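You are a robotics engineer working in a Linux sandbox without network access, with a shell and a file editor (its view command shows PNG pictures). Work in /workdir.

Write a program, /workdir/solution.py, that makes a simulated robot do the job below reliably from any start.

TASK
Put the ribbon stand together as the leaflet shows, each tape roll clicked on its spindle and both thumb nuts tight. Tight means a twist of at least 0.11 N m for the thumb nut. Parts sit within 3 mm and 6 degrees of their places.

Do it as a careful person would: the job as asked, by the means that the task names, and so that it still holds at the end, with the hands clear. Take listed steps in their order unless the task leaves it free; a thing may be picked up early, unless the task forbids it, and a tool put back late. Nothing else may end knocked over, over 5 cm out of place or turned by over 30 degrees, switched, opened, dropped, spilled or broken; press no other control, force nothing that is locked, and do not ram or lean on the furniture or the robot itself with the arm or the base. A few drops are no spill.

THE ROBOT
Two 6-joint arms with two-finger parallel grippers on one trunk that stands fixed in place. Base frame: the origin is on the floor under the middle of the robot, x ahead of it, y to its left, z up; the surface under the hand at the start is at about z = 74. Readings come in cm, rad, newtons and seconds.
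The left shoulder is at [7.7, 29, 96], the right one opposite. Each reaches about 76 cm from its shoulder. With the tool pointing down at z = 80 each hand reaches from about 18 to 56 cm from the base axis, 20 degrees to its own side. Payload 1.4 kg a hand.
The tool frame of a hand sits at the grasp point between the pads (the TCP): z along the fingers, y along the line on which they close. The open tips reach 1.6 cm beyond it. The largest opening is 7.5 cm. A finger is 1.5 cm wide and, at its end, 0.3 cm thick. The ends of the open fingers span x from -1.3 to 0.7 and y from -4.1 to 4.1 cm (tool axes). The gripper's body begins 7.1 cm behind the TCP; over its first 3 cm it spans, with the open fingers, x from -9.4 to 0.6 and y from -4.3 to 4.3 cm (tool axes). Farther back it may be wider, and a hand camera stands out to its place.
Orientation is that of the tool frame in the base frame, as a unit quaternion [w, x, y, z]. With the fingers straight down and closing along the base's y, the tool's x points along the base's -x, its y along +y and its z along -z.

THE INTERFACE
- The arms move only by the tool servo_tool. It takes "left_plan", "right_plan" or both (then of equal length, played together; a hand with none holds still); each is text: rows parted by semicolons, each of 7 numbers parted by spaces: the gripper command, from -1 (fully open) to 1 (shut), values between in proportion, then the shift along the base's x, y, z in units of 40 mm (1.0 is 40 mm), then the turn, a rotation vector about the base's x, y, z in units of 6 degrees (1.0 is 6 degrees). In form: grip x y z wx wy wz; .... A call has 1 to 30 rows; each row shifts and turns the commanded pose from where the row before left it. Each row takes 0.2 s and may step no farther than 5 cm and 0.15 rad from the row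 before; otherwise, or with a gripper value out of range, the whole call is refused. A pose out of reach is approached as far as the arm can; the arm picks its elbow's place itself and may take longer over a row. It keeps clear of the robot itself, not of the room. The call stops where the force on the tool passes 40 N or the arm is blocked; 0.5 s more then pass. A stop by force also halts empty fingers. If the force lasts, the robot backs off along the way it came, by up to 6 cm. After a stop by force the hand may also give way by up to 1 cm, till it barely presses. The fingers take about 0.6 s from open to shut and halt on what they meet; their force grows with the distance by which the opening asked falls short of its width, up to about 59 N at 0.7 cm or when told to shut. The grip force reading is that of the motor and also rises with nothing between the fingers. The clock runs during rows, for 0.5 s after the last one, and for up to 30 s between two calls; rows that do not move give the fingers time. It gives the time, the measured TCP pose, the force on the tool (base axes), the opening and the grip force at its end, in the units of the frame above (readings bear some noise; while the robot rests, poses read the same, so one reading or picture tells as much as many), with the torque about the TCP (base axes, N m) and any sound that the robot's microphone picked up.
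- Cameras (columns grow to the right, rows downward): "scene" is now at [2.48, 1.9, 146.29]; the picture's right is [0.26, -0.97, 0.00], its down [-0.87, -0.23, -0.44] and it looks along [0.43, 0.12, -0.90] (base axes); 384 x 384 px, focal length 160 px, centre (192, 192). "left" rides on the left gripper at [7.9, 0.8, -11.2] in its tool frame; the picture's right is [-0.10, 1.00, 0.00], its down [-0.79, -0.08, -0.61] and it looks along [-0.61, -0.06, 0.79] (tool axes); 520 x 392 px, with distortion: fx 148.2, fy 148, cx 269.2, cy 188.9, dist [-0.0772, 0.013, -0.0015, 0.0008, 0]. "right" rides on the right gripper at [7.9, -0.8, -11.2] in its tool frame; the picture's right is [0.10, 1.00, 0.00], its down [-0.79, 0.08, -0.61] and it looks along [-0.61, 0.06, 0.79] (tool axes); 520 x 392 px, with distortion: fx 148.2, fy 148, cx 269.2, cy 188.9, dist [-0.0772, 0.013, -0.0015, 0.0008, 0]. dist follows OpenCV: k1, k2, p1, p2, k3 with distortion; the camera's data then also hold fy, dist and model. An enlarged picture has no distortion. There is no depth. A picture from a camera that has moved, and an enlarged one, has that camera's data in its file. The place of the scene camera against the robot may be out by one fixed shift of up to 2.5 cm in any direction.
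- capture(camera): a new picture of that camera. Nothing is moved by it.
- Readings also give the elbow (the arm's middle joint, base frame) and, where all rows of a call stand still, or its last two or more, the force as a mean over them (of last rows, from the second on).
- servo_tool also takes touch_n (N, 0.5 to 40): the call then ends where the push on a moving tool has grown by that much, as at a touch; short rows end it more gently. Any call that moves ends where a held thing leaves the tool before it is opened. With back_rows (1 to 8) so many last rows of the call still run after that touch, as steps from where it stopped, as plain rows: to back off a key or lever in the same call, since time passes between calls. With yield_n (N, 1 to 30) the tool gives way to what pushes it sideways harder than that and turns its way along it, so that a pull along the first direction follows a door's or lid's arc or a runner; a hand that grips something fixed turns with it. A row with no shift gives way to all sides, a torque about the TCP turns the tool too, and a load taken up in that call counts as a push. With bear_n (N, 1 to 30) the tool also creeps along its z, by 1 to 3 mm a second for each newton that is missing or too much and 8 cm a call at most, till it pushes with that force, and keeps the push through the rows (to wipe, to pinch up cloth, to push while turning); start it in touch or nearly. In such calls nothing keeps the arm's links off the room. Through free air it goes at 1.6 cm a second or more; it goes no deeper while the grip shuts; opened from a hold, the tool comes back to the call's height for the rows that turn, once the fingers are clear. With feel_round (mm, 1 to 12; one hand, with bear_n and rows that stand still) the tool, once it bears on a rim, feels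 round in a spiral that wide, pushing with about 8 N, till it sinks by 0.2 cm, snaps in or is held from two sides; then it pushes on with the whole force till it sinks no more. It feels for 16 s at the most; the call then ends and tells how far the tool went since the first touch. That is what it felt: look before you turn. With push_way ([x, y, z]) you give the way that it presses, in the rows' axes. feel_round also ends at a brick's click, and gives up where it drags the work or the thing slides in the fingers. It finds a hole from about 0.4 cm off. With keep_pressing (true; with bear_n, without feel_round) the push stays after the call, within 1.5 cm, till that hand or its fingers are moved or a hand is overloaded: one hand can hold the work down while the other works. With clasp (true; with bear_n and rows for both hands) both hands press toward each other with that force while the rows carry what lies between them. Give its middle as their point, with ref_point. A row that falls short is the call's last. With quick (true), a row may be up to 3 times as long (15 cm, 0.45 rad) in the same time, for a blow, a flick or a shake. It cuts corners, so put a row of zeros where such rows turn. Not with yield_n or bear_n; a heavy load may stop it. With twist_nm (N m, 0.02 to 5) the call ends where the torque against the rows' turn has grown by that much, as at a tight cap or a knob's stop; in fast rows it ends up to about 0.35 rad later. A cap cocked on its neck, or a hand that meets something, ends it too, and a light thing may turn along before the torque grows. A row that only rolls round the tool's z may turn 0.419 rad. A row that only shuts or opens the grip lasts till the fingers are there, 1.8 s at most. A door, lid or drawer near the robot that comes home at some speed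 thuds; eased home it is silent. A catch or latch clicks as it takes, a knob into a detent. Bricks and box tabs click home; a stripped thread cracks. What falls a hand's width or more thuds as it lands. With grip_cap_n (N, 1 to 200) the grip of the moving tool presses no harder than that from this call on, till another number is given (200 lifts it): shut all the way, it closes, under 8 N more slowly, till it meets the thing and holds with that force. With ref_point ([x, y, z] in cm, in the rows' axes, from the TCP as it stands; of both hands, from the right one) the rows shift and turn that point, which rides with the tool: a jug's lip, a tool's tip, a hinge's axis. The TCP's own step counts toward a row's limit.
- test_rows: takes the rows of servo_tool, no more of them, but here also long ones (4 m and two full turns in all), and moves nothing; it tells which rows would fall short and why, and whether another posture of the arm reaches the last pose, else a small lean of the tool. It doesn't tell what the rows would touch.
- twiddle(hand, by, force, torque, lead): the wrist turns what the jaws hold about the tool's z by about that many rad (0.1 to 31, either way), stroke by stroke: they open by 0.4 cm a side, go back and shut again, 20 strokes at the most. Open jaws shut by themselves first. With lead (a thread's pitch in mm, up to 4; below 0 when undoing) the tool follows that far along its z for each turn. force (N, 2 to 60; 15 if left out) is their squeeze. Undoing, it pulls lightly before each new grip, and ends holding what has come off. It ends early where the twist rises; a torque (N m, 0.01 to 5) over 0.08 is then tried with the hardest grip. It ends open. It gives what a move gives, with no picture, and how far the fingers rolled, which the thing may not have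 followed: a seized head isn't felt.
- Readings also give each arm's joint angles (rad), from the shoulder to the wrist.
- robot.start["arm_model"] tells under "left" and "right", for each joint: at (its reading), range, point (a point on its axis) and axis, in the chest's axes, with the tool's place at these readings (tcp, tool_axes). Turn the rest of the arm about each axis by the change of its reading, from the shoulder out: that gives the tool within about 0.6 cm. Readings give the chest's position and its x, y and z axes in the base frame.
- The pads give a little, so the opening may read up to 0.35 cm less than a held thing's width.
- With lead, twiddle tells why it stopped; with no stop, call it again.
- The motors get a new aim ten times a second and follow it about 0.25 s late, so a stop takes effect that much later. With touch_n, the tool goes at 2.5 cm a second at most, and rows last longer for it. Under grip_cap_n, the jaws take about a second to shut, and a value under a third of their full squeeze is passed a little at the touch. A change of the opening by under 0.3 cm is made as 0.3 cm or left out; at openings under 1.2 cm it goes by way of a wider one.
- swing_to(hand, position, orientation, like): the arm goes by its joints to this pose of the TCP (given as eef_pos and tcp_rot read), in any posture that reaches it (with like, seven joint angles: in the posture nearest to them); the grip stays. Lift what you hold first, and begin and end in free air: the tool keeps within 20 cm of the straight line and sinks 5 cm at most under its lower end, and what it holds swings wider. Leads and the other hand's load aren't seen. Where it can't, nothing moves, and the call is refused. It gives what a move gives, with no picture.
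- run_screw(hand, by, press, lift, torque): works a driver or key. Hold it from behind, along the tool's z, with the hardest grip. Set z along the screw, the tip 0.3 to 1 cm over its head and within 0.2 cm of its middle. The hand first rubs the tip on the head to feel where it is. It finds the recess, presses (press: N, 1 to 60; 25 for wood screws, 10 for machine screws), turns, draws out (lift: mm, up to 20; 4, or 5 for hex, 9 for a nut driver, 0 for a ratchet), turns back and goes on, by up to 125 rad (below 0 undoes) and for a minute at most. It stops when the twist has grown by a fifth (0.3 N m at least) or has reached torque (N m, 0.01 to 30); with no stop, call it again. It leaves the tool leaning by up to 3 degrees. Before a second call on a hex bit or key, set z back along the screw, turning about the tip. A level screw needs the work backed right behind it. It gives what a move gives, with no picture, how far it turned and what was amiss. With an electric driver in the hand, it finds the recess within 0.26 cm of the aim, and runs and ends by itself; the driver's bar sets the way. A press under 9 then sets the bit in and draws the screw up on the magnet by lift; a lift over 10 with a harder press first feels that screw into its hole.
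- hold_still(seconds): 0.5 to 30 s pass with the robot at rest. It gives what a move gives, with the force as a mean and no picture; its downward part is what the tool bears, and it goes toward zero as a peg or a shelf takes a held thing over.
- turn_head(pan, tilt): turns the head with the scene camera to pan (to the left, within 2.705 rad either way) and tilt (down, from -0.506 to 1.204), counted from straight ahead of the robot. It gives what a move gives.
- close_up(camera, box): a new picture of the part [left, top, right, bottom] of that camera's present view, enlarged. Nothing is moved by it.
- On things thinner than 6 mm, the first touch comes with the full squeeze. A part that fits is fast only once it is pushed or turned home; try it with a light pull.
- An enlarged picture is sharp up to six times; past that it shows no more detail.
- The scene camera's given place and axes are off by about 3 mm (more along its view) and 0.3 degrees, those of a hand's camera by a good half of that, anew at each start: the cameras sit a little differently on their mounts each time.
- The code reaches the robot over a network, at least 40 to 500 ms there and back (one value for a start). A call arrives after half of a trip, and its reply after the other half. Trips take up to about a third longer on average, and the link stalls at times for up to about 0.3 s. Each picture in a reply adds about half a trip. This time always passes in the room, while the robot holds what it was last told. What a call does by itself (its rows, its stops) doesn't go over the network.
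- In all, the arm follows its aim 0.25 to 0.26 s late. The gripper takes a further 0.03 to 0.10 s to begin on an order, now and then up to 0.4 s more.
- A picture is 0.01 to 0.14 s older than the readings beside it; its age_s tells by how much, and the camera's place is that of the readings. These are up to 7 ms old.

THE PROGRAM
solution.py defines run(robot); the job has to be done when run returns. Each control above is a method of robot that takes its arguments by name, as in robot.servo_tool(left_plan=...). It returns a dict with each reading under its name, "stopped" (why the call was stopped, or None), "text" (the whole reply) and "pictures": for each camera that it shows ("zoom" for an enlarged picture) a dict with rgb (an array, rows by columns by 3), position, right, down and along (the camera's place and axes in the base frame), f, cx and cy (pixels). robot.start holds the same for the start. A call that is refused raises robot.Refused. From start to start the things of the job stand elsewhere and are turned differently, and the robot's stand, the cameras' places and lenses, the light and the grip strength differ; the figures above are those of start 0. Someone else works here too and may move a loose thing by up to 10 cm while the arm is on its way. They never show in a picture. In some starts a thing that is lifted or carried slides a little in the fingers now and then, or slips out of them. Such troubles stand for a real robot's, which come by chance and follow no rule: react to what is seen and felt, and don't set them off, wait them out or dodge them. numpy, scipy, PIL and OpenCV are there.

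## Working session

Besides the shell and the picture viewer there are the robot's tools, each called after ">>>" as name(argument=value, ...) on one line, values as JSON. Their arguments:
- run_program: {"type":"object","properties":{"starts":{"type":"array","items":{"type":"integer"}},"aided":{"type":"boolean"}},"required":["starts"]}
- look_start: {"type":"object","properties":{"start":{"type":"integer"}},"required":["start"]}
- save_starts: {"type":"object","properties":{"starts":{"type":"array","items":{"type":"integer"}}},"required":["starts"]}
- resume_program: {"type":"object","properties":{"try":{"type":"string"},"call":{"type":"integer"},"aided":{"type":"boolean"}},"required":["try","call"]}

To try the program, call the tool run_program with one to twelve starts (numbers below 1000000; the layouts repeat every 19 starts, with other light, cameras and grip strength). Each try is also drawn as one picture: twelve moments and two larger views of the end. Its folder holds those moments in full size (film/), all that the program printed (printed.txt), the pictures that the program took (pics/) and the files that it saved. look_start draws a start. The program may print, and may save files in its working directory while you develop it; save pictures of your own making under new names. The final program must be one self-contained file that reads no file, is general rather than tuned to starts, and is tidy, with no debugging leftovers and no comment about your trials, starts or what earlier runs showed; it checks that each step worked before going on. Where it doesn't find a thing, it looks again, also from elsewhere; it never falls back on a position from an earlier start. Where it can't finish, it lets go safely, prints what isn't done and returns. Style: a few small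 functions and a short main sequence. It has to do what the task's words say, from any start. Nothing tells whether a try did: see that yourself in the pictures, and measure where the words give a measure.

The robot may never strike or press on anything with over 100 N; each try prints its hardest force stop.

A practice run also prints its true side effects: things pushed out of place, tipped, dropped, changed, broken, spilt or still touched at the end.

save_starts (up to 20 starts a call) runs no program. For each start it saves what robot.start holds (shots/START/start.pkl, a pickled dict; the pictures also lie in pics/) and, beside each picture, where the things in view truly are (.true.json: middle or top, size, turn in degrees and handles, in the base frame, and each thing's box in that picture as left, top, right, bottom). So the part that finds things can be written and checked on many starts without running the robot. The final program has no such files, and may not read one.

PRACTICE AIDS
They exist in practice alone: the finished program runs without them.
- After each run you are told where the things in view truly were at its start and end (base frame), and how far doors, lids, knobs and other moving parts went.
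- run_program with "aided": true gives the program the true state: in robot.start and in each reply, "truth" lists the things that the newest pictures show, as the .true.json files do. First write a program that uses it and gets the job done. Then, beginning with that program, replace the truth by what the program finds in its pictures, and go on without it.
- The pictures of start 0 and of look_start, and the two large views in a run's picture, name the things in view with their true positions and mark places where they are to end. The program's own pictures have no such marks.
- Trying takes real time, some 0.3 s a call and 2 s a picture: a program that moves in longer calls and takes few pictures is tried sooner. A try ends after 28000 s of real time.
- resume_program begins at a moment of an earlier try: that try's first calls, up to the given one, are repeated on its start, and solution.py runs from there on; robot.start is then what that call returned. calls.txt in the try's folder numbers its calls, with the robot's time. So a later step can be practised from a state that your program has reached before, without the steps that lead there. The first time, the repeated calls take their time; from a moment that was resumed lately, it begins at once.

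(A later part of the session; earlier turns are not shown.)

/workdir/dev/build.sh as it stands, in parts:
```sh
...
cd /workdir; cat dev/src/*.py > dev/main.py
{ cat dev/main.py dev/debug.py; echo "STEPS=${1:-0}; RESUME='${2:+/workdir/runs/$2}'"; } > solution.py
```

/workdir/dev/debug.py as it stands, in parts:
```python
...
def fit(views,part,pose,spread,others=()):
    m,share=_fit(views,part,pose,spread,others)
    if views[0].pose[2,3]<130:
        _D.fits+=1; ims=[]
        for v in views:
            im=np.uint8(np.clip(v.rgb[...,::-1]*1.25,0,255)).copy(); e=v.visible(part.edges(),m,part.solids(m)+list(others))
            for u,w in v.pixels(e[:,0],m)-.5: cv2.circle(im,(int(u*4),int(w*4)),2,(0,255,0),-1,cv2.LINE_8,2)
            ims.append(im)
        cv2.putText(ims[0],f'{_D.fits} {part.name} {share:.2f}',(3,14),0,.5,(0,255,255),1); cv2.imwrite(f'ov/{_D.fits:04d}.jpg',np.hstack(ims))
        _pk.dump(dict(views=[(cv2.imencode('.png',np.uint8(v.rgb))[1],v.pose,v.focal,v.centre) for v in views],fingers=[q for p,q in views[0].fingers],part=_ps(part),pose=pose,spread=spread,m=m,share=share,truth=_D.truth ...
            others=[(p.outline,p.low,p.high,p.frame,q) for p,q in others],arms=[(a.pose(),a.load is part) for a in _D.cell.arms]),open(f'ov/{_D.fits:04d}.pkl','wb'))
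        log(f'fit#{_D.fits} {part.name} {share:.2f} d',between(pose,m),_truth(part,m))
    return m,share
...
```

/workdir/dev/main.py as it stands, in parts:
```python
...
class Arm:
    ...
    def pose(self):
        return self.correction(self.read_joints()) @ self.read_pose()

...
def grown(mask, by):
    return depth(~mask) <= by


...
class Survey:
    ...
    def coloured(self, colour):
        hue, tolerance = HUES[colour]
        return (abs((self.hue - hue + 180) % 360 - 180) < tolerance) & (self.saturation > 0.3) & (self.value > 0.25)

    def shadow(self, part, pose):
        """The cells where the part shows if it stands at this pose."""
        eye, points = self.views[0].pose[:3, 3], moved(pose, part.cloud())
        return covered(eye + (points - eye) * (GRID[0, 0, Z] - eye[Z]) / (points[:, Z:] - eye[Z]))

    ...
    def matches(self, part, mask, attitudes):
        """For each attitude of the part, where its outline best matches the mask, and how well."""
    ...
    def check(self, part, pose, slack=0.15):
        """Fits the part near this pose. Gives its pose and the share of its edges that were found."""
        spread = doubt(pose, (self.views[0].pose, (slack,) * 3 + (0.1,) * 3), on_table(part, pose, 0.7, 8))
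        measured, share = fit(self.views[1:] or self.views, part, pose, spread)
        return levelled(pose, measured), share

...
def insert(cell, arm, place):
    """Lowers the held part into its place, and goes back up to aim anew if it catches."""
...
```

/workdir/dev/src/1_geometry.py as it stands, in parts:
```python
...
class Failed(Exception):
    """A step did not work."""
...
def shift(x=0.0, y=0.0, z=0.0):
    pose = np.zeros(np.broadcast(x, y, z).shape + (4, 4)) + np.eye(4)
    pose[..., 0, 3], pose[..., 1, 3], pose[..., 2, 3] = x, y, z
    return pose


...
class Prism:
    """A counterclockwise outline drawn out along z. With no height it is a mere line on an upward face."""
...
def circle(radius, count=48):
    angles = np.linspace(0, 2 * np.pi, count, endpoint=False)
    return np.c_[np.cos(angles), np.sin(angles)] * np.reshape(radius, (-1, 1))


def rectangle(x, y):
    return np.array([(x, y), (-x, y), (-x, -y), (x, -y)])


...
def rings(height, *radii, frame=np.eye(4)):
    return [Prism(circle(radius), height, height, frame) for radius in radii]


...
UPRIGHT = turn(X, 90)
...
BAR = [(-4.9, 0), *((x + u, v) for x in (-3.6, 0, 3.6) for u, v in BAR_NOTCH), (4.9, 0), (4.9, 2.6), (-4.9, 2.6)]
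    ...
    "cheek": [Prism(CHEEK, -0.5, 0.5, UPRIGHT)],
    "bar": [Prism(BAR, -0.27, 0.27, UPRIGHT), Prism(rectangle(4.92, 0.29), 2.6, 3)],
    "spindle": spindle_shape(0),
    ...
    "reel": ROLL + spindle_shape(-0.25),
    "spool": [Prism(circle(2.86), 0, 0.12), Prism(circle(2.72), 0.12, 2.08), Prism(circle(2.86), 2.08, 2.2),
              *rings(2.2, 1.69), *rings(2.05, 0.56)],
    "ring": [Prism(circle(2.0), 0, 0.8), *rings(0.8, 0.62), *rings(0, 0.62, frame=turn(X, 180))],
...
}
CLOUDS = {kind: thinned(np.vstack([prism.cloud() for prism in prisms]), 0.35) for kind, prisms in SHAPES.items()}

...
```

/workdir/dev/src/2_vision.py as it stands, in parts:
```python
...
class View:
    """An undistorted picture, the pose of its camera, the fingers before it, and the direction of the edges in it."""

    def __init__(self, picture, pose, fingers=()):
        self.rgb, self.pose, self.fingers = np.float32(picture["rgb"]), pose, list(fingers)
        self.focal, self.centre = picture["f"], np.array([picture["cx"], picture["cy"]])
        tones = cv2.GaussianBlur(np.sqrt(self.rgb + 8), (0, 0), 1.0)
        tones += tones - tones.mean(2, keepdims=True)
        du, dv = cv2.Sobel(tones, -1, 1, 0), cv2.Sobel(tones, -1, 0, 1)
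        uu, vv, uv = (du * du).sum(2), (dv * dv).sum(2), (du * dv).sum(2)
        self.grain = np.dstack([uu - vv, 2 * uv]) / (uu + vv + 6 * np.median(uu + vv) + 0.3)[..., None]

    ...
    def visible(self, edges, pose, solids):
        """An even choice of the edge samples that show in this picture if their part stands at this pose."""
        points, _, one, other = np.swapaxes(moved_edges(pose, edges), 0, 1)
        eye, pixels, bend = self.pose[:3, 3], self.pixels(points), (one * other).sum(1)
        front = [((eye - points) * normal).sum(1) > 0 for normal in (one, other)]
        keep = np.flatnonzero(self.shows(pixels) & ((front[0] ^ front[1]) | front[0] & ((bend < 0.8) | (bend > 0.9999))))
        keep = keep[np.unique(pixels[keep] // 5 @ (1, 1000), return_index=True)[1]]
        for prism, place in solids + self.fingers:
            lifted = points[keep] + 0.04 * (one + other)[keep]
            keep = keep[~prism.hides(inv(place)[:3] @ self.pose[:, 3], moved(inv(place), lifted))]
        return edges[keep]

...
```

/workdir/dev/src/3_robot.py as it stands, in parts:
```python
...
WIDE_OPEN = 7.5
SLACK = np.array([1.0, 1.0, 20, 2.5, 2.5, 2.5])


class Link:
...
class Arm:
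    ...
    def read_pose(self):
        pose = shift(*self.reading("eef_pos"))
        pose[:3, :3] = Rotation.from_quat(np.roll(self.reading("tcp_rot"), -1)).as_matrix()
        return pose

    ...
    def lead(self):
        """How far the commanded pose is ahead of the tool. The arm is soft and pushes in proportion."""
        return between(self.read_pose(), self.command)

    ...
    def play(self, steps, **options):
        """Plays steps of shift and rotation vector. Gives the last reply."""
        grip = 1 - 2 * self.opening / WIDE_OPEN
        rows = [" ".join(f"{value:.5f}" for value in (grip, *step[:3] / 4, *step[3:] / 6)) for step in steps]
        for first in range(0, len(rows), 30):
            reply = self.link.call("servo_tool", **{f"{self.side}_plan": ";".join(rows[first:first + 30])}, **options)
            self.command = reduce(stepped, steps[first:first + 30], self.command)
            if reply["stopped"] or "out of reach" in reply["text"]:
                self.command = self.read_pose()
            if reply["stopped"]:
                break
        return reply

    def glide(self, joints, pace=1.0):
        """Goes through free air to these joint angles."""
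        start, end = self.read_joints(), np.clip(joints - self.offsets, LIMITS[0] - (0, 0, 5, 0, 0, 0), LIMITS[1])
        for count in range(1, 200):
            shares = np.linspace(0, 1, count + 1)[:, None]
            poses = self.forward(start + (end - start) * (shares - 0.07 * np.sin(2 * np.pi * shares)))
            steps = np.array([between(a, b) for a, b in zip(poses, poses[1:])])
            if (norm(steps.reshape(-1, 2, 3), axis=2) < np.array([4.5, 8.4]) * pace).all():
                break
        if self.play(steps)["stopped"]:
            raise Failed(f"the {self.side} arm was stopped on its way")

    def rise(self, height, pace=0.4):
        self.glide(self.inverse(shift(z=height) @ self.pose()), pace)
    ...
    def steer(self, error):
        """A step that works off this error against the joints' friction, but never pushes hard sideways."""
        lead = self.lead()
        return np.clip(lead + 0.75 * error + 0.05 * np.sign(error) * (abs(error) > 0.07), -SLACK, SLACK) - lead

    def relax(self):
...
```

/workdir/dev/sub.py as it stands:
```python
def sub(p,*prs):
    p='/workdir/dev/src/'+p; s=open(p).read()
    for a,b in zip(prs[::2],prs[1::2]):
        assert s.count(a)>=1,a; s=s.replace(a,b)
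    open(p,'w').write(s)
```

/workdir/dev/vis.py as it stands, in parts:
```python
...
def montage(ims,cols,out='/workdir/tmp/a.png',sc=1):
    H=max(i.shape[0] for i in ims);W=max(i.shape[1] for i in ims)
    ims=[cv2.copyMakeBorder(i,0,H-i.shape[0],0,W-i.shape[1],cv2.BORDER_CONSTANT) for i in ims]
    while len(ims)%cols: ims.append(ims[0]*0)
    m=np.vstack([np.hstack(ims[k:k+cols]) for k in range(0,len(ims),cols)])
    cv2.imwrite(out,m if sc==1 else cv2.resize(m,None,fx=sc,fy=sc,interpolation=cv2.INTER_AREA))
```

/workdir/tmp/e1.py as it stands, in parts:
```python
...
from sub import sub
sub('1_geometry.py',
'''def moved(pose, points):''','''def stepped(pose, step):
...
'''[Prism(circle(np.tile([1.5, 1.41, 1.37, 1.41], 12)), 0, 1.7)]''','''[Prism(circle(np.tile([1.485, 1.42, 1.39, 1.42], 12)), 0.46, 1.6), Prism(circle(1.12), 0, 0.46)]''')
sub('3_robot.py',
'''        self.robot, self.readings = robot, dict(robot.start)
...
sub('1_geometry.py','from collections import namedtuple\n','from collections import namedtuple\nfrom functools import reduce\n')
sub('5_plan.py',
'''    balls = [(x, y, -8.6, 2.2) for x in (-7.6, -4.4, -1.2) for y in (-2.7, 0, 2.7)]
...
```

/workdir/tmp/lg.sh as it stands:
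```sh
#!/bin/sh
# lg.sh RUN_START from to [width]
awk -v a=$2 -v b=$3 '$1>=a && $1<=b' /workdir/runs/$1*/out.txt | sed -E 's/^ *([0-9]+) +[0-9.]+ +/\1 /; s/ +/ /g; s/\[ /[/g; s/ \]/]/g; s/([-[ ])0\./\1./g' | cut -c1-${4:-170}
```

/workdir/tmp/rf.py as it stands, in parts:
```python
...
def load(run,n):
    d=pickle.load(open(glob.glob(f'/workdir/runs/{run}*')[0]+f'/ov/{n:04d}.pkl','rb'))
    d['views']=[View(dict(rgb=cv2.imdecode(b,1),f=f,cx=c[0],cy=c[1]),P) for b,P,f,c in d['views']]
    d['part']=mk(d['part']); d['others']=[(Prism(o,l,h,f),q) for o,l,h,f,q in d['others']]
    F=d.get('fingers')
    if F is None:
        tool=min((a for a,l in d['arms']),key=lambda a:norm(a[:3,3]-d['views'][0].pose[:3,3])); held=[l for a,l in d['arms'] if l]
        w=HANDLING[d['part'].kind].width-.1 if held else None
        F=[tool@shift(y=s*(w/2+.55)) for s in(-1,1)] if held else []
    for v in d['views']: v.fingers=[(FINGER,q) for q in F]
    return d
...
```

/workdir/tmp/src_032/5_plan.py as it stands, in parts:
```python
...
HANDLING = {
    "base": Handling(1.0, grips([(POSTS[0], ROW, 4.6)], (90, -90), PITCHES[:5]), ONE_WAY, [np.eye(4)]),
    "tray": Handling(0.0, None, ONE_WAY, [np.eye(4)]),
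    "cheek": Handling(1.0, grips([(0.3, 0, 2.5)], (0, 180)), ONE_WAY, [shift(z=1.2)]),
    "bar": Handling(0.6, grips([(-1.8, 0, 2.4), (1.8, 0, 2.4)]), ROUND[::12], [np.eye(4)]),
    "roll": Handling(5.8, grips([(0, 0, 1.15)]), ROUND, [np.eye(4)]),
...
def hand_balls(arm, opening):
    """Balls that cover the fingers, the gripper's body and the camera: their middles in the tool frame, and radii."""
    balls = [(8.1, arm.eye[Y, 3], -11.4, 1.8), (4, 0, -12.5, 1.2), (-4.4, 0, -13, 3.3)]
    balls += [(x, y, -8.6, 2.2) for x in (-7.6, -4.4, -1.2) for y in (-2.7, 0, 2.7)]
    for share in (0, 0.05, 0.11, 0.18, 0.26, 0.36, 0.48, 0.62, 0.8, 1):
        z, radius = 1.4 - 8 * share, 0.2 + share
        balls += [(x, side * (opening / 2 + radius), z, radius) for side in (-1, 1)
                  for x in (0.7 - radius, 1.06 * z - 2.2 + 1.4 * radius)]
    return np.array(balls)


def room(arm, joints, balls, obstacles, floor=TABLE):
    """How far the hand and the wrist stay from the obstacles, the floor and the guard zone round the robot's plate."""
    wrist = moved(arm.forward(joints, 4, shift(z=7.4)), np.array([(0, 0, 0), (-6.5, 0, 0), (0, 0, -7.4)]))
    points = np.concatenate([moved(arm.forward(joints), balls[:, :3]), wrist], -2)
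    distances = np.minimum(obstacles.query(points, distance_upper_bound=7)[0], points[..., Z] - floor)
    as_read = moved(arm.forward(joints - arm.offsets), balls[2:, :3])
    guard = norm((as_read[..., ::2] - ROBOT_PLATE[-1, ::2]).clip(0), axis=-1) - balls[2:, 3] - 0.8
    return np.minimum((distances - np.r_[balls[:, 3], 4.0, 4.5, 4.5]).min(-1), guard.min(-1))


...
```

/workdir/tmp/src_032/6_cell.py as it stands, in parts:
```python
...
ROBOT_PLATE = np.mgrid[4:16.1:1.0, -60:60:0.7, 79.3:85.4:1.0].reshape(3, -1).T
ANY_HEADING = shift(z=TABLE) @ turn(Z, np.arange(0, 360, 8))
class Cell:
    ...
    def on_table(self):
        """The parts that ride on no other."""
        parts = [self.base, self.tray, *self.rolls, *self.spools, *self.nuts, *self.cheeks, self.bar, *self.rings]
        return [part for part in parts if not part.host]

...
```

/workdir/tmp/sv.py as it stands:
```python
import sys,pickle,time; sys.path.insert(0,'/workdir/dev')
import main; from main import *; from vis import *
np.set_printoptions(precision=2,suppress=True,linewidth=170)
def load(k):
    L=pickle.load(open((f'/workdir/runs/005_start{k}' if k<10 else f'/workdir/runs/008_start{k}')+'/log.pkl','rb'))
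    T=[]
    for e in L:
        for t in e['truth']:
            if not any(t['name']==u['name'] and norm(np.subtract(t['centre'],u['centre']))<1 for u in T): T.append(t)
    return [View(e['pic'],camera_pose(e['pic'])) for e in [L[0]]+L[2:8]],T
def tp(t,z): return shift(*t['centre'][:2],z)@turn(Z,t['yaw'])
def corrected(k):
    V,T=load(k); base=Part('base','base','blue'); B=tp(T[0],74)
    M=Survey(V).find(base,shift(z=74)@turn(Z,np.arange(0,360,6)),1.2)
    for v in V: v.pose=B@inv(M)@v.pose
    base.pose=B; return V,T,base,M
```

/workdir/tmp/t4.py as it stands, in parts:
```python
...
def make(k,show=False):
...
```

View /workdir/tmp/a.png

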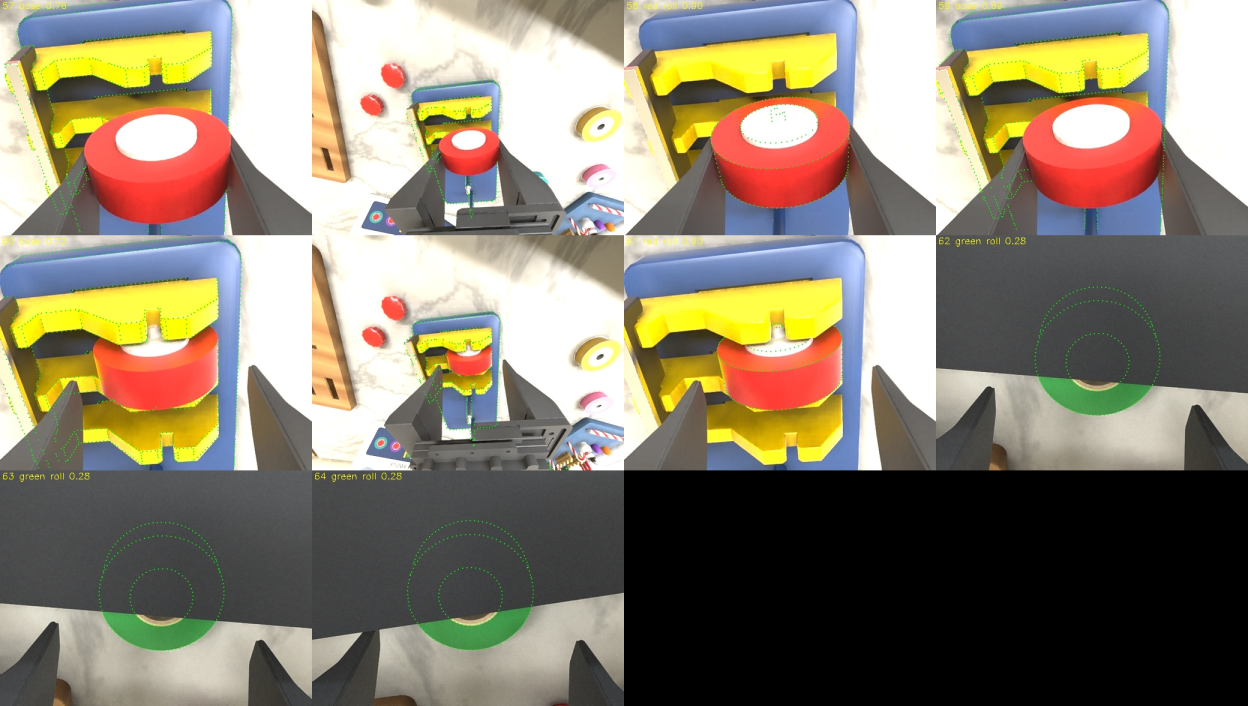

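```bash
cd /workdir/tmp; grep "take_stock \[" ../runs/032_start130/out.txt | sed -n '1p;$p' | cut -c1-420; grep -h "calibrate\| g \[" ../runs/032_start130/out.txt | cut -c1-300 | head -3; sh lg.sh 032_start119 42 169 210 | grep -v "fit#\|lower" | awk '/TEXT/{n++; if(n>3) next} {print}' | head -40
```

```text
  41   67.2  take_stock [8] base[39.9 13.3] tray[ 35.7 -14.1] red roll[23.6 15.4] green roll[22.7  5. ] pink spool[37.5 43. ] gold spool[56.6 37. ] purple spool[38.8 33.2] teal spool[58.1 13.3] nut 1[26.9 23.5] nut 2[75.4 28.8] yaw -98.6
 745  947.7    take_stock [7] base[39.9 13.3] tray[ 35.8 -14. ] nut 2[75.4 28.8] yaw -98.6
   0    0.0  calibrate 
  33   59.4  calibrate [33] [(array([ 1.2 ,  0.2 , -0.54, -2.61,  1.4 ,  1.74]), array([ 0.02,  0.04,  0.05, -0.27,  0.11,  0.05])), (array([-1.05, -0.03,  0.25, -0.41,  0.31,  2.25]), array([-0.06, -0.09, -0.02, -0.11,  0.01,  0.04]))] head [-0.23  1.37 -0.63  0.   -0.   -1.29] base [39.92 13.27] -
42 take_stock [8] base[51.5 -5.1] tray[45.9 -30.3] red roll[31. -3.5] green roll[32.4 -14.1] pink spool[59.6 26.1] gold spool[48.5 20.2] purple spool[37.7 8.7] teal spool[64.2 16.6] nut 1[39.1 21.1] nut 2[39.8 
42 ===== 3 site_base real 67
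42 base_site [0] [44. -6.] -92 ['purple spool', 'nut 2'] cost 3.4
42 route [0] purple spool left spot [29. 8.] [.84 1. .71] .8416254115301789
42 pick left purple spool 
43 cross [1] left err [.26 -.04 -.2 -.44 -.35 -.56] q [41. 34. 99. 48. 90. -79.] lead [.1 -.1 -.2 -.1 -.1 -.4]
53 pick [11] [37.42 8.61 76.1] yaw -120 tilt 1 F[.1 -1.2 .5] w 5.61
53 put_down left 
57 cross [3] left err [-.1 .03 -.31 .12 .28 -.09] q [37. 27. 116. 37. 90. 62.] lead [-.1 .1 -.2 -.2 .1 .4]
67 route [0] nut 2 right spot [24.33 -29.33] [.71 1. .5] .7071067811865542
67 pick right nut 2 
68 cross [1] left err [-.17 .13 . .48 -.24 -.27] q [-44. 4. 96. 80. 90. -44.] lead [-.1 .1 .3 .1 -.5 -.2]
69 cross [1] right err [.04 .11 -.38 -.57 -.06 -.17] q [40. 56. 60. 64. 90. 6.] lead [. .2 -.3 -.3 -. .2]
88 pick [21] [40.01 5.45 76.33] yaw 36 tilt 1 F[-.3 -1.3 .] w 2.87
88 put_down right 
91 cross [2] right err [-.21 .04 -.14 -.02 .63 -.] q [5. 10. 144. 27. 91. -13.] lead [-.3 . -.1 .1 .4 -.]
96 TEXT ["right hand out of reach, approached as far as the arm can: row 1 (row 1: the arm would meet the robot's body; short by .4 cm and .0 rad)"]
97 TEXT ["right hand out of reach, approached as far as the arm can: row 1 (row 1: the arm would meet the robot's body; short by .5 cm and .0 rad)"]
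98 TEXT ["right hand out of reach, approached as far as the arm can: row 1 (row 1: the arm would meet the robot's body; short by .5 cm and .0 rad)"]
121 carry_base 
121 pick right base 
124 cross [3] right err [.6 .31 .74 1.08 -1.97 .05] q [26. 69. 28. 76. 95. 28.] lead [.2 .2 .4 .5 -1. -.4]
137 pick [16] [51.93 -7. 79.36] yaw -2 tilt 10 F[1.8 .3 .3] w .96
157 base down [1.21 1.19 -.09 1.3 -2.94 .1] [-6.5 -5.3 2.9] [.29 .31 .06 .84 -3.48 .21]
160 take_stock 
162 cross [2] right err [-.22 -.06 -.32 .19 .2 -.24] q [-44. 3. 96. 81. 90. -44.] lead [-.2 .1 . .4 -. -.3]
169 take_stock [9] base[43.8 -6.4] tray[45.9 -30.3] red roll[31. -3.5] green roll[32.4 -14.1] pink spool[59.7 26.1] gold spool[48.5 20.2] purple spool[29.4 8.1] teal spool[64.2 16.6] nut 1[39.1 21.1] nut 2[24.6
169 ===== 4 install cheek 1 real 220
169 route [0] cheek 1 right spot None [.87 1. .75] None
169 pick right cheek 1 
```

```bash
cd /workdir/tmp; cat t5.py; cat t4.py | head -40; ls ../shots/16/pics; cat ../dev/vis.py
```

```text
from sv import *; from t4 import FakeRobot
import __main__; __main__.FakeRobot=FakeRobot
C=pickle.load(open('cells.pkl','rb')); ims=[]
def desc(arm,tool): 
    q=arm.inverse(tool); return f"{arm.side[0]}{np.degrees(np.arccos(-tool[2,2])):.0f}"
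def go(cell,part,goal,entry,keep=None):
    out=''
    for _ in range(3):
        try: arm,grip,spot=route(cell,part,goal,entry,keep)
        except Failed as e: return 'FAIL '+str(e)
        out+=desc(arm,part.pose@grip)+('~' if spot is not None else '')+f'({cell.note[2]:.2f})'; part.ride_on(None); part.found=True
        part.move_to(goal if spot is None else spot)
        if spot is None or keep is not None: return out
    return out+'FAIL'
for k in map(int,sys.argv[1:]):
    cell=C[k]; places=leaflet(cell); t=time.time(); site,swept,bl=base_site(cell,places); o=[]
    print(k,'base',cell.base.pose[:2,3],round(heading(cell.base.pose)),'->',site[:2,3],round(heading(site)),[b.name for b in bl],'cost %.1f'%cell.note,base_ratings(cell,site[None],places),'%.0fs'%(time.time()-t))
    im=np.zeros(GRID.shape,np.uint8); im[cell.table]=90; im[swept]=(90,140,90); im[cell.footprints(None)]=(200,120,60)
    for p in bl: o.append(p.name+':'+go(cell,p,site@places[p].pose,places[p].entry,grown(swept,1.5))); im[outline(p,p.pose)]=(0,200,255)
    r=rate_grips(cell,cell.base,np.array([cell.base.pose,site]),2,cell.obstacles(cell.base)).prod(0).max(); o.append('carry %.2f'%r)
    cell.base.move_to(site); im[outline(cell.base,site)&~(depth(outline(cell.base,site))>.5)]=(0,0,255)
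    for p,pl in places.items():
        if not p.found and not p.host: continue
        s=p.name[:3]+p.name[-1]+':'
        if p.kind=='roll':
            sp=cell.spindles[cell.rolls.index(p)]; s+=go(cell,p,sp.pose@shift(z=.25),2.05)+'|'; p.kind='reel'; p.ride_on(cell.tray); sp.ride_on(None)
        s+=go(cell,p,site@pl.pose,pl.entry); p.ride_on(cell.base); o.append(s)
    print('   ',' '.join(o),'%.0fs'%(time.time()-t),flush=True); ims.append(im[::-1,::-1].copy())
montage(ims,4,out=f'/workdir/tmp/p{sys.argv[1]}.png')
from sv import *
import ak
class FakeRobot:
    def __init__(s,k): s.start=pickle.load(open(f'/workdir/shots/{k%19}/start.pkl','rb'))
def make(k,show=False):
    V,T=load(k); cell=Cell(FakeRobot(k)); base=cell.base; B=tp(T[0],74); s=Survey(V)
    pose=s.find(base,ANY_HEADING,1.2); q=s.quality
    M,_=fit(V[1:],base,pose,doubt(pose,(V[0].pose,(1.5,1.5,1.5,0,0,0)),on_table(base,pose,0,1)))
    for v in V: v.pose=B@inv(M)@v.pose
    base.pose=B; base.found=True; s=Survey(V); cell.survey=lambda:s
    main.travel=lambda *a:(_ for _ in ()).throw(Failed('missing'))
    Q={}; 
    def sr(sv,p,f=main.search):
        r=f(sv,p); Q[p.name]=max(sv.quality[0]); return r
    old=main.search; main.search=sr
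    try: take_stock(cell)
    except Failed as e: print('MISSING',[p.name for p in cell.on_table() if not p.found])
    main.search=old
    if show:
        err={}
        for p in cell.on_table()+cell.tray.riders:
            c=moved(p.pose,CLOUDS[p.kind]); c=(c.min(0)+c.max(0))/2; d=[norm(c[:2]-t['centre'][:2]) for t in T if p.kind in t['name']]
            if d: err[p.name]=round(min(d),1)
        print(k,q[0],between(B,M)[:3],'Q',np.array(list(Q.values())),'err',np.array(list(err.values())))
    return cell,s
if __name__=='__main__':
    ims=[];C={}
    for k in list(range(19))+[1000]:
        t=time.time(); cell,s=make(k,True); del cell.survey; C[k]=cell
        im=np.uint8(np.dstack([s.value*110]*3).clip(0,255)); im[cell.table,1]+=50; im[s.taken,0]=255
        P=cell.fixed[len(ROBOT_PLATE):]; c=cells(P); im[c[:,0],c[:,1]]=np.c_[0*P[:,2],(P[:,2]-74)*9,0*P[:,2]+255]
        ims.append(im[::-1,::-1].copy())
    for c in C.values(): c.link.robot.start['pictures']={k:{**p,'rgb':p['rgb'][:1,:1]} for k,p in c.link.robot.start['pictures'].items()}
    pickle.dump(C,open('cells.pkl','wb')); montage(ims,4); print(time.time()-t)
000_left.json
000_left.png
000_left.true.json
000_right.json
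000_right.png
000_right.true.json
000_scene.json
000_scene.png
000_scene.true.json
import cv2,numpy as np
def overlay(view,items,others=(),gain=1.3,sc=1,txt=''):
    im=cv2.resize(np.clip(view.rgb[...,::-1]*gain,0,255).astype(np.uint8),None,fx=sc,fy=sc,interpolation=cv2.INTER_CUBIC)
    for part,pose,col in items:
        e=view.visible(part.edges(),pose,part.solids(pose)+list(others))
        for u,v in view.pixels(e[:,0],pose)*sc-.5: cv2.circle(im,(int(round(u*4)),int(round(v*4))),3,col,-1,cv2.LINE_8,2)
    cv2.putText(im,txt,(3,14),0,.5,(0,255,255),1); return im
def montage(ims,cols,out='/workdir/tmp/a.png',sc=1):
    H=max(i.shape[0] for i in ims);W=max(i.shape[1] for i in ims)
    ims=[cv2.copyMakeBorder(i,0,H-i.shape[0],0,W-i.shape[1],cv2.BORDER_CONSTANT) for i in ims]
    while len(ims)%cols: ims.append(ims[0]*0)
    m=np.vstack([np.hstack(ims[k:k+cols]) for k in range(0,len(ims),cols)])
    cv2.imwrite(out,m if sc==1 else cv2.resize(m,None,fx=sc,fy=sc,interpolation=cv2.INTER_AREA))
```

```bash
cd /workdir/tmp; cat sv.py; cat > v16.py <<'P'
from t4 import *
cell,s=make(16,True)
V=s.views; ims=[np.uint8(np.clip(v.rgb[...,::-1]*1.2,0,255)) for v in V[1:]]
for n in cell.nuts: print(n.pose[:3,3], s.check(n,n.pose)[1])
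montage(ims,3)
P
python3 v16.py
```

```text
import sys,pickle,time; sys.path.insert(0,'/workdir/dev')
import main; from main import *; from vis import *
np.set_printoptions(precision=2,suppress=True,linewidth=170)
def load(k):
    L=pickle.load(open((f'/workdir/runs/005_start{k}' if k<10 else f'/workdir/runs/008_start{k}')+'/log.pkl','rb'))
    T=[]
    for e in L:
        for t in e['truth']:
            if not any(t['name']==u['name'] and norm(np.subtract(t['centre'],u['centre']))<1 for u in T): T.append(t)
    return [View(e['pic'],camera_pose(e['pic'])) for e in [L[0]]+L[2:8]],T
def tp(t,z): return shift(*t['centre'][:2],z)@turn(Z,t['yaw'])
def corrected(k):
    V,T=load(k); base=Part('base','base','blue'); B=tp(T[0],74)
    M=Survey(V).find(base,shift(z=74)@turn(Z,np.arange(0,360,6)),1.2)
    for v in V: v.pose=B@inv(M)@v.pose
    base.pose=B; return V,T,base,M
MISSING ['nut 2']
16 [1.51 1.81 1.45 1.75] [ 1.06 -1.5  -0.72] Q [1.42 1.53 1.43 1.55 1.6  1.33 1.58 1.9  0.76] err [ 0.   0.2  0.2  0.3  0.4  0.3  0.5  0.3 34.9  0.2  0.3  0.3  0.3  0.2  0.3  0.2  0.3]
[25.86 23.97 74.  ] 1.0
[0. 0. 0.] 0.0
```

View /workdir/tmp/a.png

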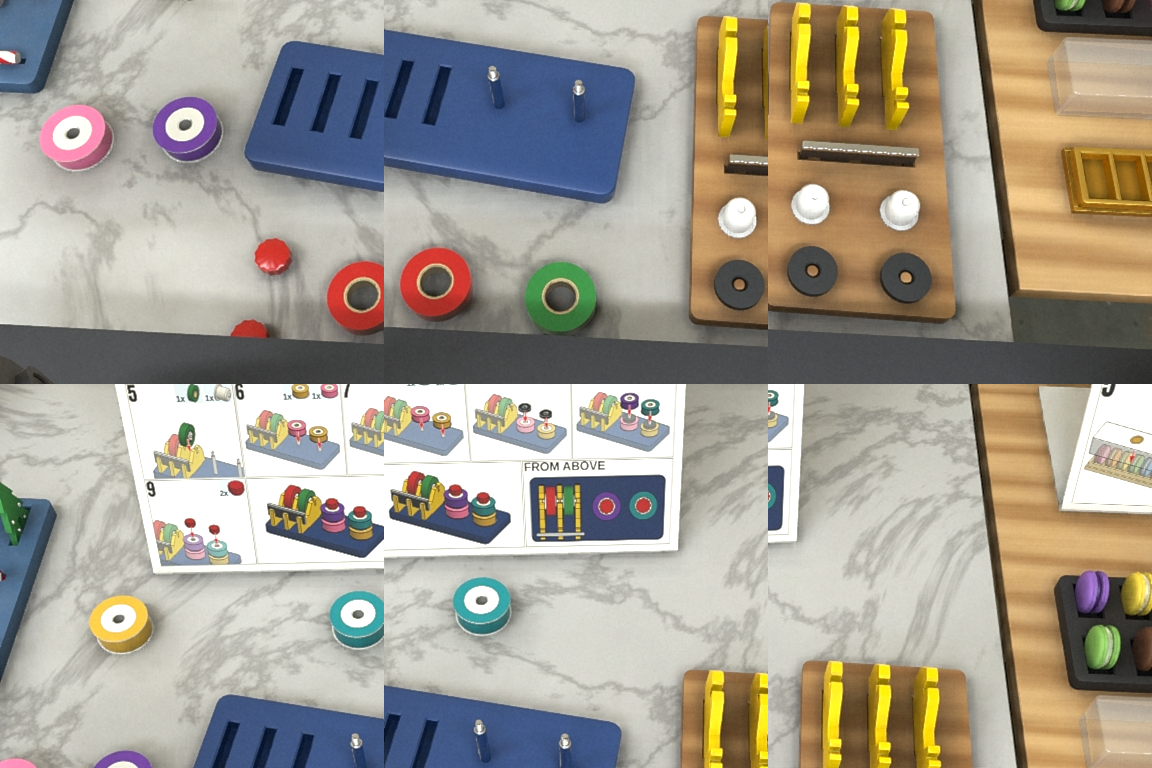

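```bash
cd /workdir; python3 - <<'P'
import sys; sys.path.insert(0,'/workdir/dev')
from sub import sub
sub('1_geometry.py',
 "[Prism(BAR, -0.27, 0.27, UPRIGHT), Prism(rectangle(4.92, 0.29), 2.6, 3)]","[Prism(BAR, -0.293, 0.293, UPRIGHT), Prism(rectangle(4.9, 0.32), 2.6, 3)]",
 """[Prism(circle(2.86), 0, 0.12), Prism(circle(2.72), 0.12, 2.08), Prism(circle(2.86), 2.08, 2.2),
              *rings(2.2, 1.69), *rings(2.05, 0.56)]""","""[Prism(circle(2.9), 0, 0.12), Prism(circle(2.76), 0.12, 2.08), Prism(circle(2.9), 2.08, 2.2),
              *rings(2.2, 1.71), *rings(2.05, 0.57)]""",
 "CLOUDS = {kind:","ROBOT_PLATE = Prism(rectangle(6, 60) + (10, 0), 79.3, 85.3)\nCLOUDS = {kind:")
sub('2_vision.py',
 "the pose of its camera, the fingers before it, and","the pose of its camera, what of the robot is before it, and",
 "self.rgb, self.pose, self.fingers = np.float32(picture[\"rgb\"]), pose, list(fingers)","self.rgb, self.pose, self.blinds = np.float32(picture[\"rgb\"]), pose, [(ROBOT_PLATE, shift(0.5)), *fingers]",
 "solids + self.fingers","solids + self.blinds")
sub('3_robot.py',
 """            self.command = reduce(stepped, steps[first:first + 30], self.command)
            if reply["stopped"] or "out of reach" in reply["text"]:
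                self.command = self.read_pose()
            if reply["stopped"]:
                break
""","""            self.command = self.read_pose() if reply["stopped"] else reduce(stepped, steps[first:first + 30], self.command)
            if reply["stopped"]:
                break
""",
 """            raise Failed(f"the {self.side} arm was stopped on its way")
""","""            raise Failed(f"the {self.side} arm was stopped on its way")
        self.command = self.read_pose()
""",
 """        lead = self.lead()
        excess = lead - np.clip(lead, -0.3 * SLACK.clip(max=3) / (1, 1, 3, 1, 1, 1), 0.3 * SLACK)
""","""        excess = self.lead() - np.clip(self.lead(), *AT_EASE)
""",
 "SLACK = np.array([1.0, 1.0, 20, 2.5, 2.5, 2.5])\n","SLACK = np.array([1.0, 1.0, 20, 2.5, 2.5, 2.5])\nAT_EASE = np.repeat((-0.3, -0.75), 3), (0.3, 0.3, 6, 0.75, 0.75, 0.75)\n")
sub('5_plan.py',
 """    \"\"\"Balls that cover the fingers, the gripper's body and the camera: their middles in the tool frame, and radii.\"\"\"
    balls = [(8.1, arm.eye[Y, 3], -11.4, 1.8), (4, 0, -12.5, 1.2), (-4.4, 0, -13, 3.3)]
""","""    \"\"\"Balls that cover the camera, its line of sight, the gripper's body and the fingers: middles in the tool frame, radii.\"\"\"
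    balls = [(8.1, arm.eye[Y, 3], -11.4, 1.8), (4, 0, -12.5, 1.2), (6.3, 0, -8.3, 0.3), (5, 0, -6, 0.1), (-4.4, 0, -13, 3.3)]
""",
 "balls[2:, :3])","balls[4:, :3])",
 "ROBOT_PLATE[-1, ::2]).clip(0), axis=-1) - balls[2:, 3] - 0.8","PLATE_POINTS[-1, ::2]).clip(0), axis=-1) - balls[4:, 3] - 0.8")
s=open('dev/src/6_cell.py').read().replace('ROBOT_PLATE','PLATE_POINTS'); open('dev/src/6_cell.py','w').write(s)
s=open('dev/debug.py').read().replace('views[0].fingers]','views[0].blinds[1:]]'); open('dev/debug.py','w').write(s)
s=open('tmp/rf.py').read().replace('v.fingers=[','v.blinds=v.blinds[:1]+['); open('tmp/rf.py','w').write(s)
s=open('tmp/t4.py').read().replace('ROBOT_PLATE','PLATE_POINTS'); open('tmp/t4.py','w').write(s)
P
sh dev/build.sh; cd tmp; cat > t6.py <<'P'
from t4 import *
def best(s,part):
    rests=HANDLING[part.kind].rests; mask=s.coloured(part.colour)&~s.taken; out=[]
    for _ in range(3):
        sc,pose=max(s.matches(part,mask,[ANY_HEADING[0]@rests[0]]),key=lambda m:m[0]); pose,sh=s.check(part,pose); out.append((round(sh,2),round(float(sc),2),pose[:2,3].round().tolist()))
        mask&=~grown(s.shadow(part,pose),1)
    return out
for k in range(19):
    cell,s=make(k); o=[]
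    for p in cell.on_table()[2:]:
        if p.found:
            sh=s.check(p,p.pose)[1]
            if sh<.85 or p.pose[0,3]<21.5: o.append(f'{p.name} {sh:.2f} {p.pose[:2,3].round(1)}')
    f=[(p.name,b) for p in (*cell.rolls,*cell.spools,cell.nuts[1]) for b in best(s,p) if b[0]+b[1]>.65 and b[1]>.1]
    print(k,o,'FALSE',f,flush=True)
P
time python3 t6.py
```

```text
0 ['green roll 1.00 [20.7 -3.3]'] FALSE [('gold spool', (np.float64(0.51), 0.56, [96.0, 14.0])), ('gold spool', (np.float64(0.52), 0.38, [93.0, 0.0])), ('gold spool', (np.float64(0.57), 0.33, [72.0, 24.0])), ('nut 2', (np.float64(0.37), 0.37, [75.0, 31.0])), ('nut 2', (np.float64(0.55), 0.26, [74.0, 23.0]))]
1 [] FALSE [('gold spool', (np.float64(0.51), 0.28, [71.0, 12.0])), ('gold spool', (np.float64(0.42), 0.28, [76.0, 26.0])), ('nut 2', (np.float64(0.53), 0.32, [72.0, 19.0]))]
2 [] FALSE [('gold spool', (np.float64(0.64), 0.34, [96.0, 26.0])), ('gold spool', (np.float64(0.43), 0.33, [84.0, 14.0])), ('gold spool', (np.float64(0.74), 0.2, [96.0, 5.0])), ('nut 2', (np.float64(0.48), 0.38, [89.0, 20.0])), ('nut 2', (np.float64(0.42), 0.27, [86.0, 13.0]))]
3 ['green roll 1.00 [20.5  0.3]'] FALSE [('green roll', (np.float64(0.38), 0.35, [70.0, 60.0])), ('gold spool', (np.float64(0.49), 0.53, [94.0, -9.0])), ('gold spool', (np.float64(0.53), 0.34, [96.0, -22.0])), ('gold spool', (np.float64(0.46), 0.27, [75.0, 16.0])), ('nut 2', (np.float64(0.46), 0.31, [70.0, 10.0])), ('nut 2', (np.float64(0.54), 0.18, [70.0, 3.0]))]
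4 [] FALSE [('gold spool', (np.float64(0.41), 0.33, [86.0, 7.0])), ('nut 2', (np.float64(0.41), 0.35, [90.0, 14.0])), ('nut 2', (np.float64(0.68), 0.28, [89.0, 7.0]))]
5 ['purple spool 0.75 [37.9  9.4]'] FALSE [('gold spool', (np.float64(0.4), 0.26, [86.0, 1.0])), ('nut 2', (np.float64(0.44), 0.29, [81.0, -5.0]))]
6 [] FALSE [('gold spool', (np.float64(0.46), 0.28, [78.0, 18.0])), ('gold spool', (np.float64(0.5), 0.28, [72.0, 5.0])), ('nut 2', (np.float64(0.51), 0.36, [74.0, 12.0]))]
7 [] FALSE [('green roll', (np.float64(0.44), 0.31, [76.0, 55.0])), ('gold spool', (np.float64(0.39), 0.31, [85.0, 22.0])), ('gold spool', (np.float64(0.5), 0.29, [77.0, 9.0])), ('nut 2', (np.float64(0.41), 0.35, [79.0, 15.0]))]
8 [] FALSE [('green roll', (np.float64(0.53), 0.31, [79.0, 61.0])), ('gold spool', (np.float64(0.53), 0.3, [80.0, 3.0])), ('gold spool', (np.float64(0.45), 0.29, [87.0, 16.0])), ('gold spool', (np.float64(0.55), 0.18, [95.0, -17.0])), ('nut 2', (np.float64(0.57), 0.31, [82.0, 10.0])), ('nut 2', (np.float64(0.5), 0.2, [81.0, 3.0]))]
9 ['purple spool 0.84 [34.6 36.2]'] FALSE [('gold spool', (np.float64(0.4), 0.64, [95.0, -13.0])), ('gold spool', (np.float64(0.36), 0.45, [94.0, -25.0])), ('gold spool', (np.float64(0.38), 0.28, [69.0, 1.0])), ('nut 2', (np.float64(0.5), 0.31, [71.0, 8.0]))]
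10 [] FALSE [('gold spool', (np.float64(0.52), 0.3, [83.0, 34.0])), ('gold spool', (np.float64(0.52), 0.29, [77.0, 19.0])), ('nut 2', (np.float64(0.51), 0.39, [78.0, 26.0])), ('nut 2', (np.float64(0.55), 0.26, [78.0, 19.0]))]
11 [] FALSE [('gold spool', (np.float64(0.48), 0.31, [81.0, 18.0])), ('gold spool', (np.float64(0.53), 0.25, [74.0, 5.0])), ('gold spool', (np.float64(0.58), 0.18, [66.0, -46.0])), ('nut 2', (np.float64(0.53), 0.35, [76.0, 12.0])), ('nut 2', (np.float64(0.49), 0.25, [76.0, 5.0]))]
12 [] FALSE [('gold spool', (np.float64(0.44), 0.32, [83.0, 34.0])), ('gold spool', (np.float64(0.56), 0.27, [75.0, 21.0])), ('purple spool', (np.float64(0.51), 0.15, [96.0, -6.0])), ('teal spool', (np.float64(0.57), 0.15, [96.0, -6.0])), ('nut 2', (np.float64(0.42), 0.4, [77.0, 27.0])), ('nut 2', (np.float64(0.51), 0.27, [76.0, 20.0]))]
13 ['purple spool 0.80 [36.4 24.6]', 'teal spool 0.80 [53.6 -2.8]', 'nut 2 1.00 [21.3 14.8]'] FALSE [('gold spool', (np.float64(0.38), 0.48, [89.0, -35.0])), ('gold spool', (np.float64(0.38), 0.41, [92.0, -24.0])), ('nut 2', (0.0, 0.75, [79.0, 62.0])), ('nut 2', (np.float64(0.38), 0.32, [92.0, -35.0]))]
14 [] FALSE [('pink spool', (np.float64(0.63), 0.19, [96.0, -8.0])), ('gold spool', (np.float64(0.44), 0.3, [84.0, 8.0])), ('gold spool', (np.float64(0.49), 0.28, [76.0, -3.0])), ('nut 2', (np.float64(0.57), 0.34, [78.0, 3.0]))]
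15 ['purple spool 0.84 [26.6 30. ]'] FALSE [('gold spool', (np.float64(0.44), 0.32, [88.0, 23.0])), ('gold spool', (np.float64(0.59), 0.3, [79.0, 10.0])), ('gold spool', (np.float64(0.44), 0.22, [64.0, -45.0])), ('nut 2', (np.float64(0.36), 0.38, [82.0, 17.0]))]
MISSING ['nut 2']
16 [] FALSE [('gold spool', (np.float64(0.52), 0.29, [72.0, 23.0])), ('nut 2', (np.float64(0.35), 0.32, [74.0, 30.0])), ('nut 2', (np.float64(0.49), 0.27, [73.0, 22.0]))]
17 [] FALSE [('green roll', (np.float64(0.38), 0.29, [79.0, 55.0])), ('gold spool', (np.float64(0.51), 0.34, [91.0, 18.0])), ('gold spool', (np.float64(0.51), 0.28, [83.0, 6.0])), ('nut 2', (np.float64(0.49), 0.39, [85.0, 13.0])), ('nut 2', (np.float64(0.52), 0.27, [84.0, 6.0]))]
18 [] FALSE [('gold spool', (np.float64(0.4), 0.31, [87.0, 31.0])), ('gold spool', (np.float64(0.5), 0.28, [77.0, 18.0])), ('purple spool', (np.float64(0.6), 0.16, [96.0, -10.0])), ('teal spool', (np.float64(0.63), 0.17, [96.0, -10.0])), ('nut 2', (np.float64(0.36), 0.34, [80.0, 24.0])), ('nut 2', (np.float64(0.51), 0.27, [78.0, 18.0]))]
real	1m22.248s
user	2m6.580s
sys	0m0.338s
```

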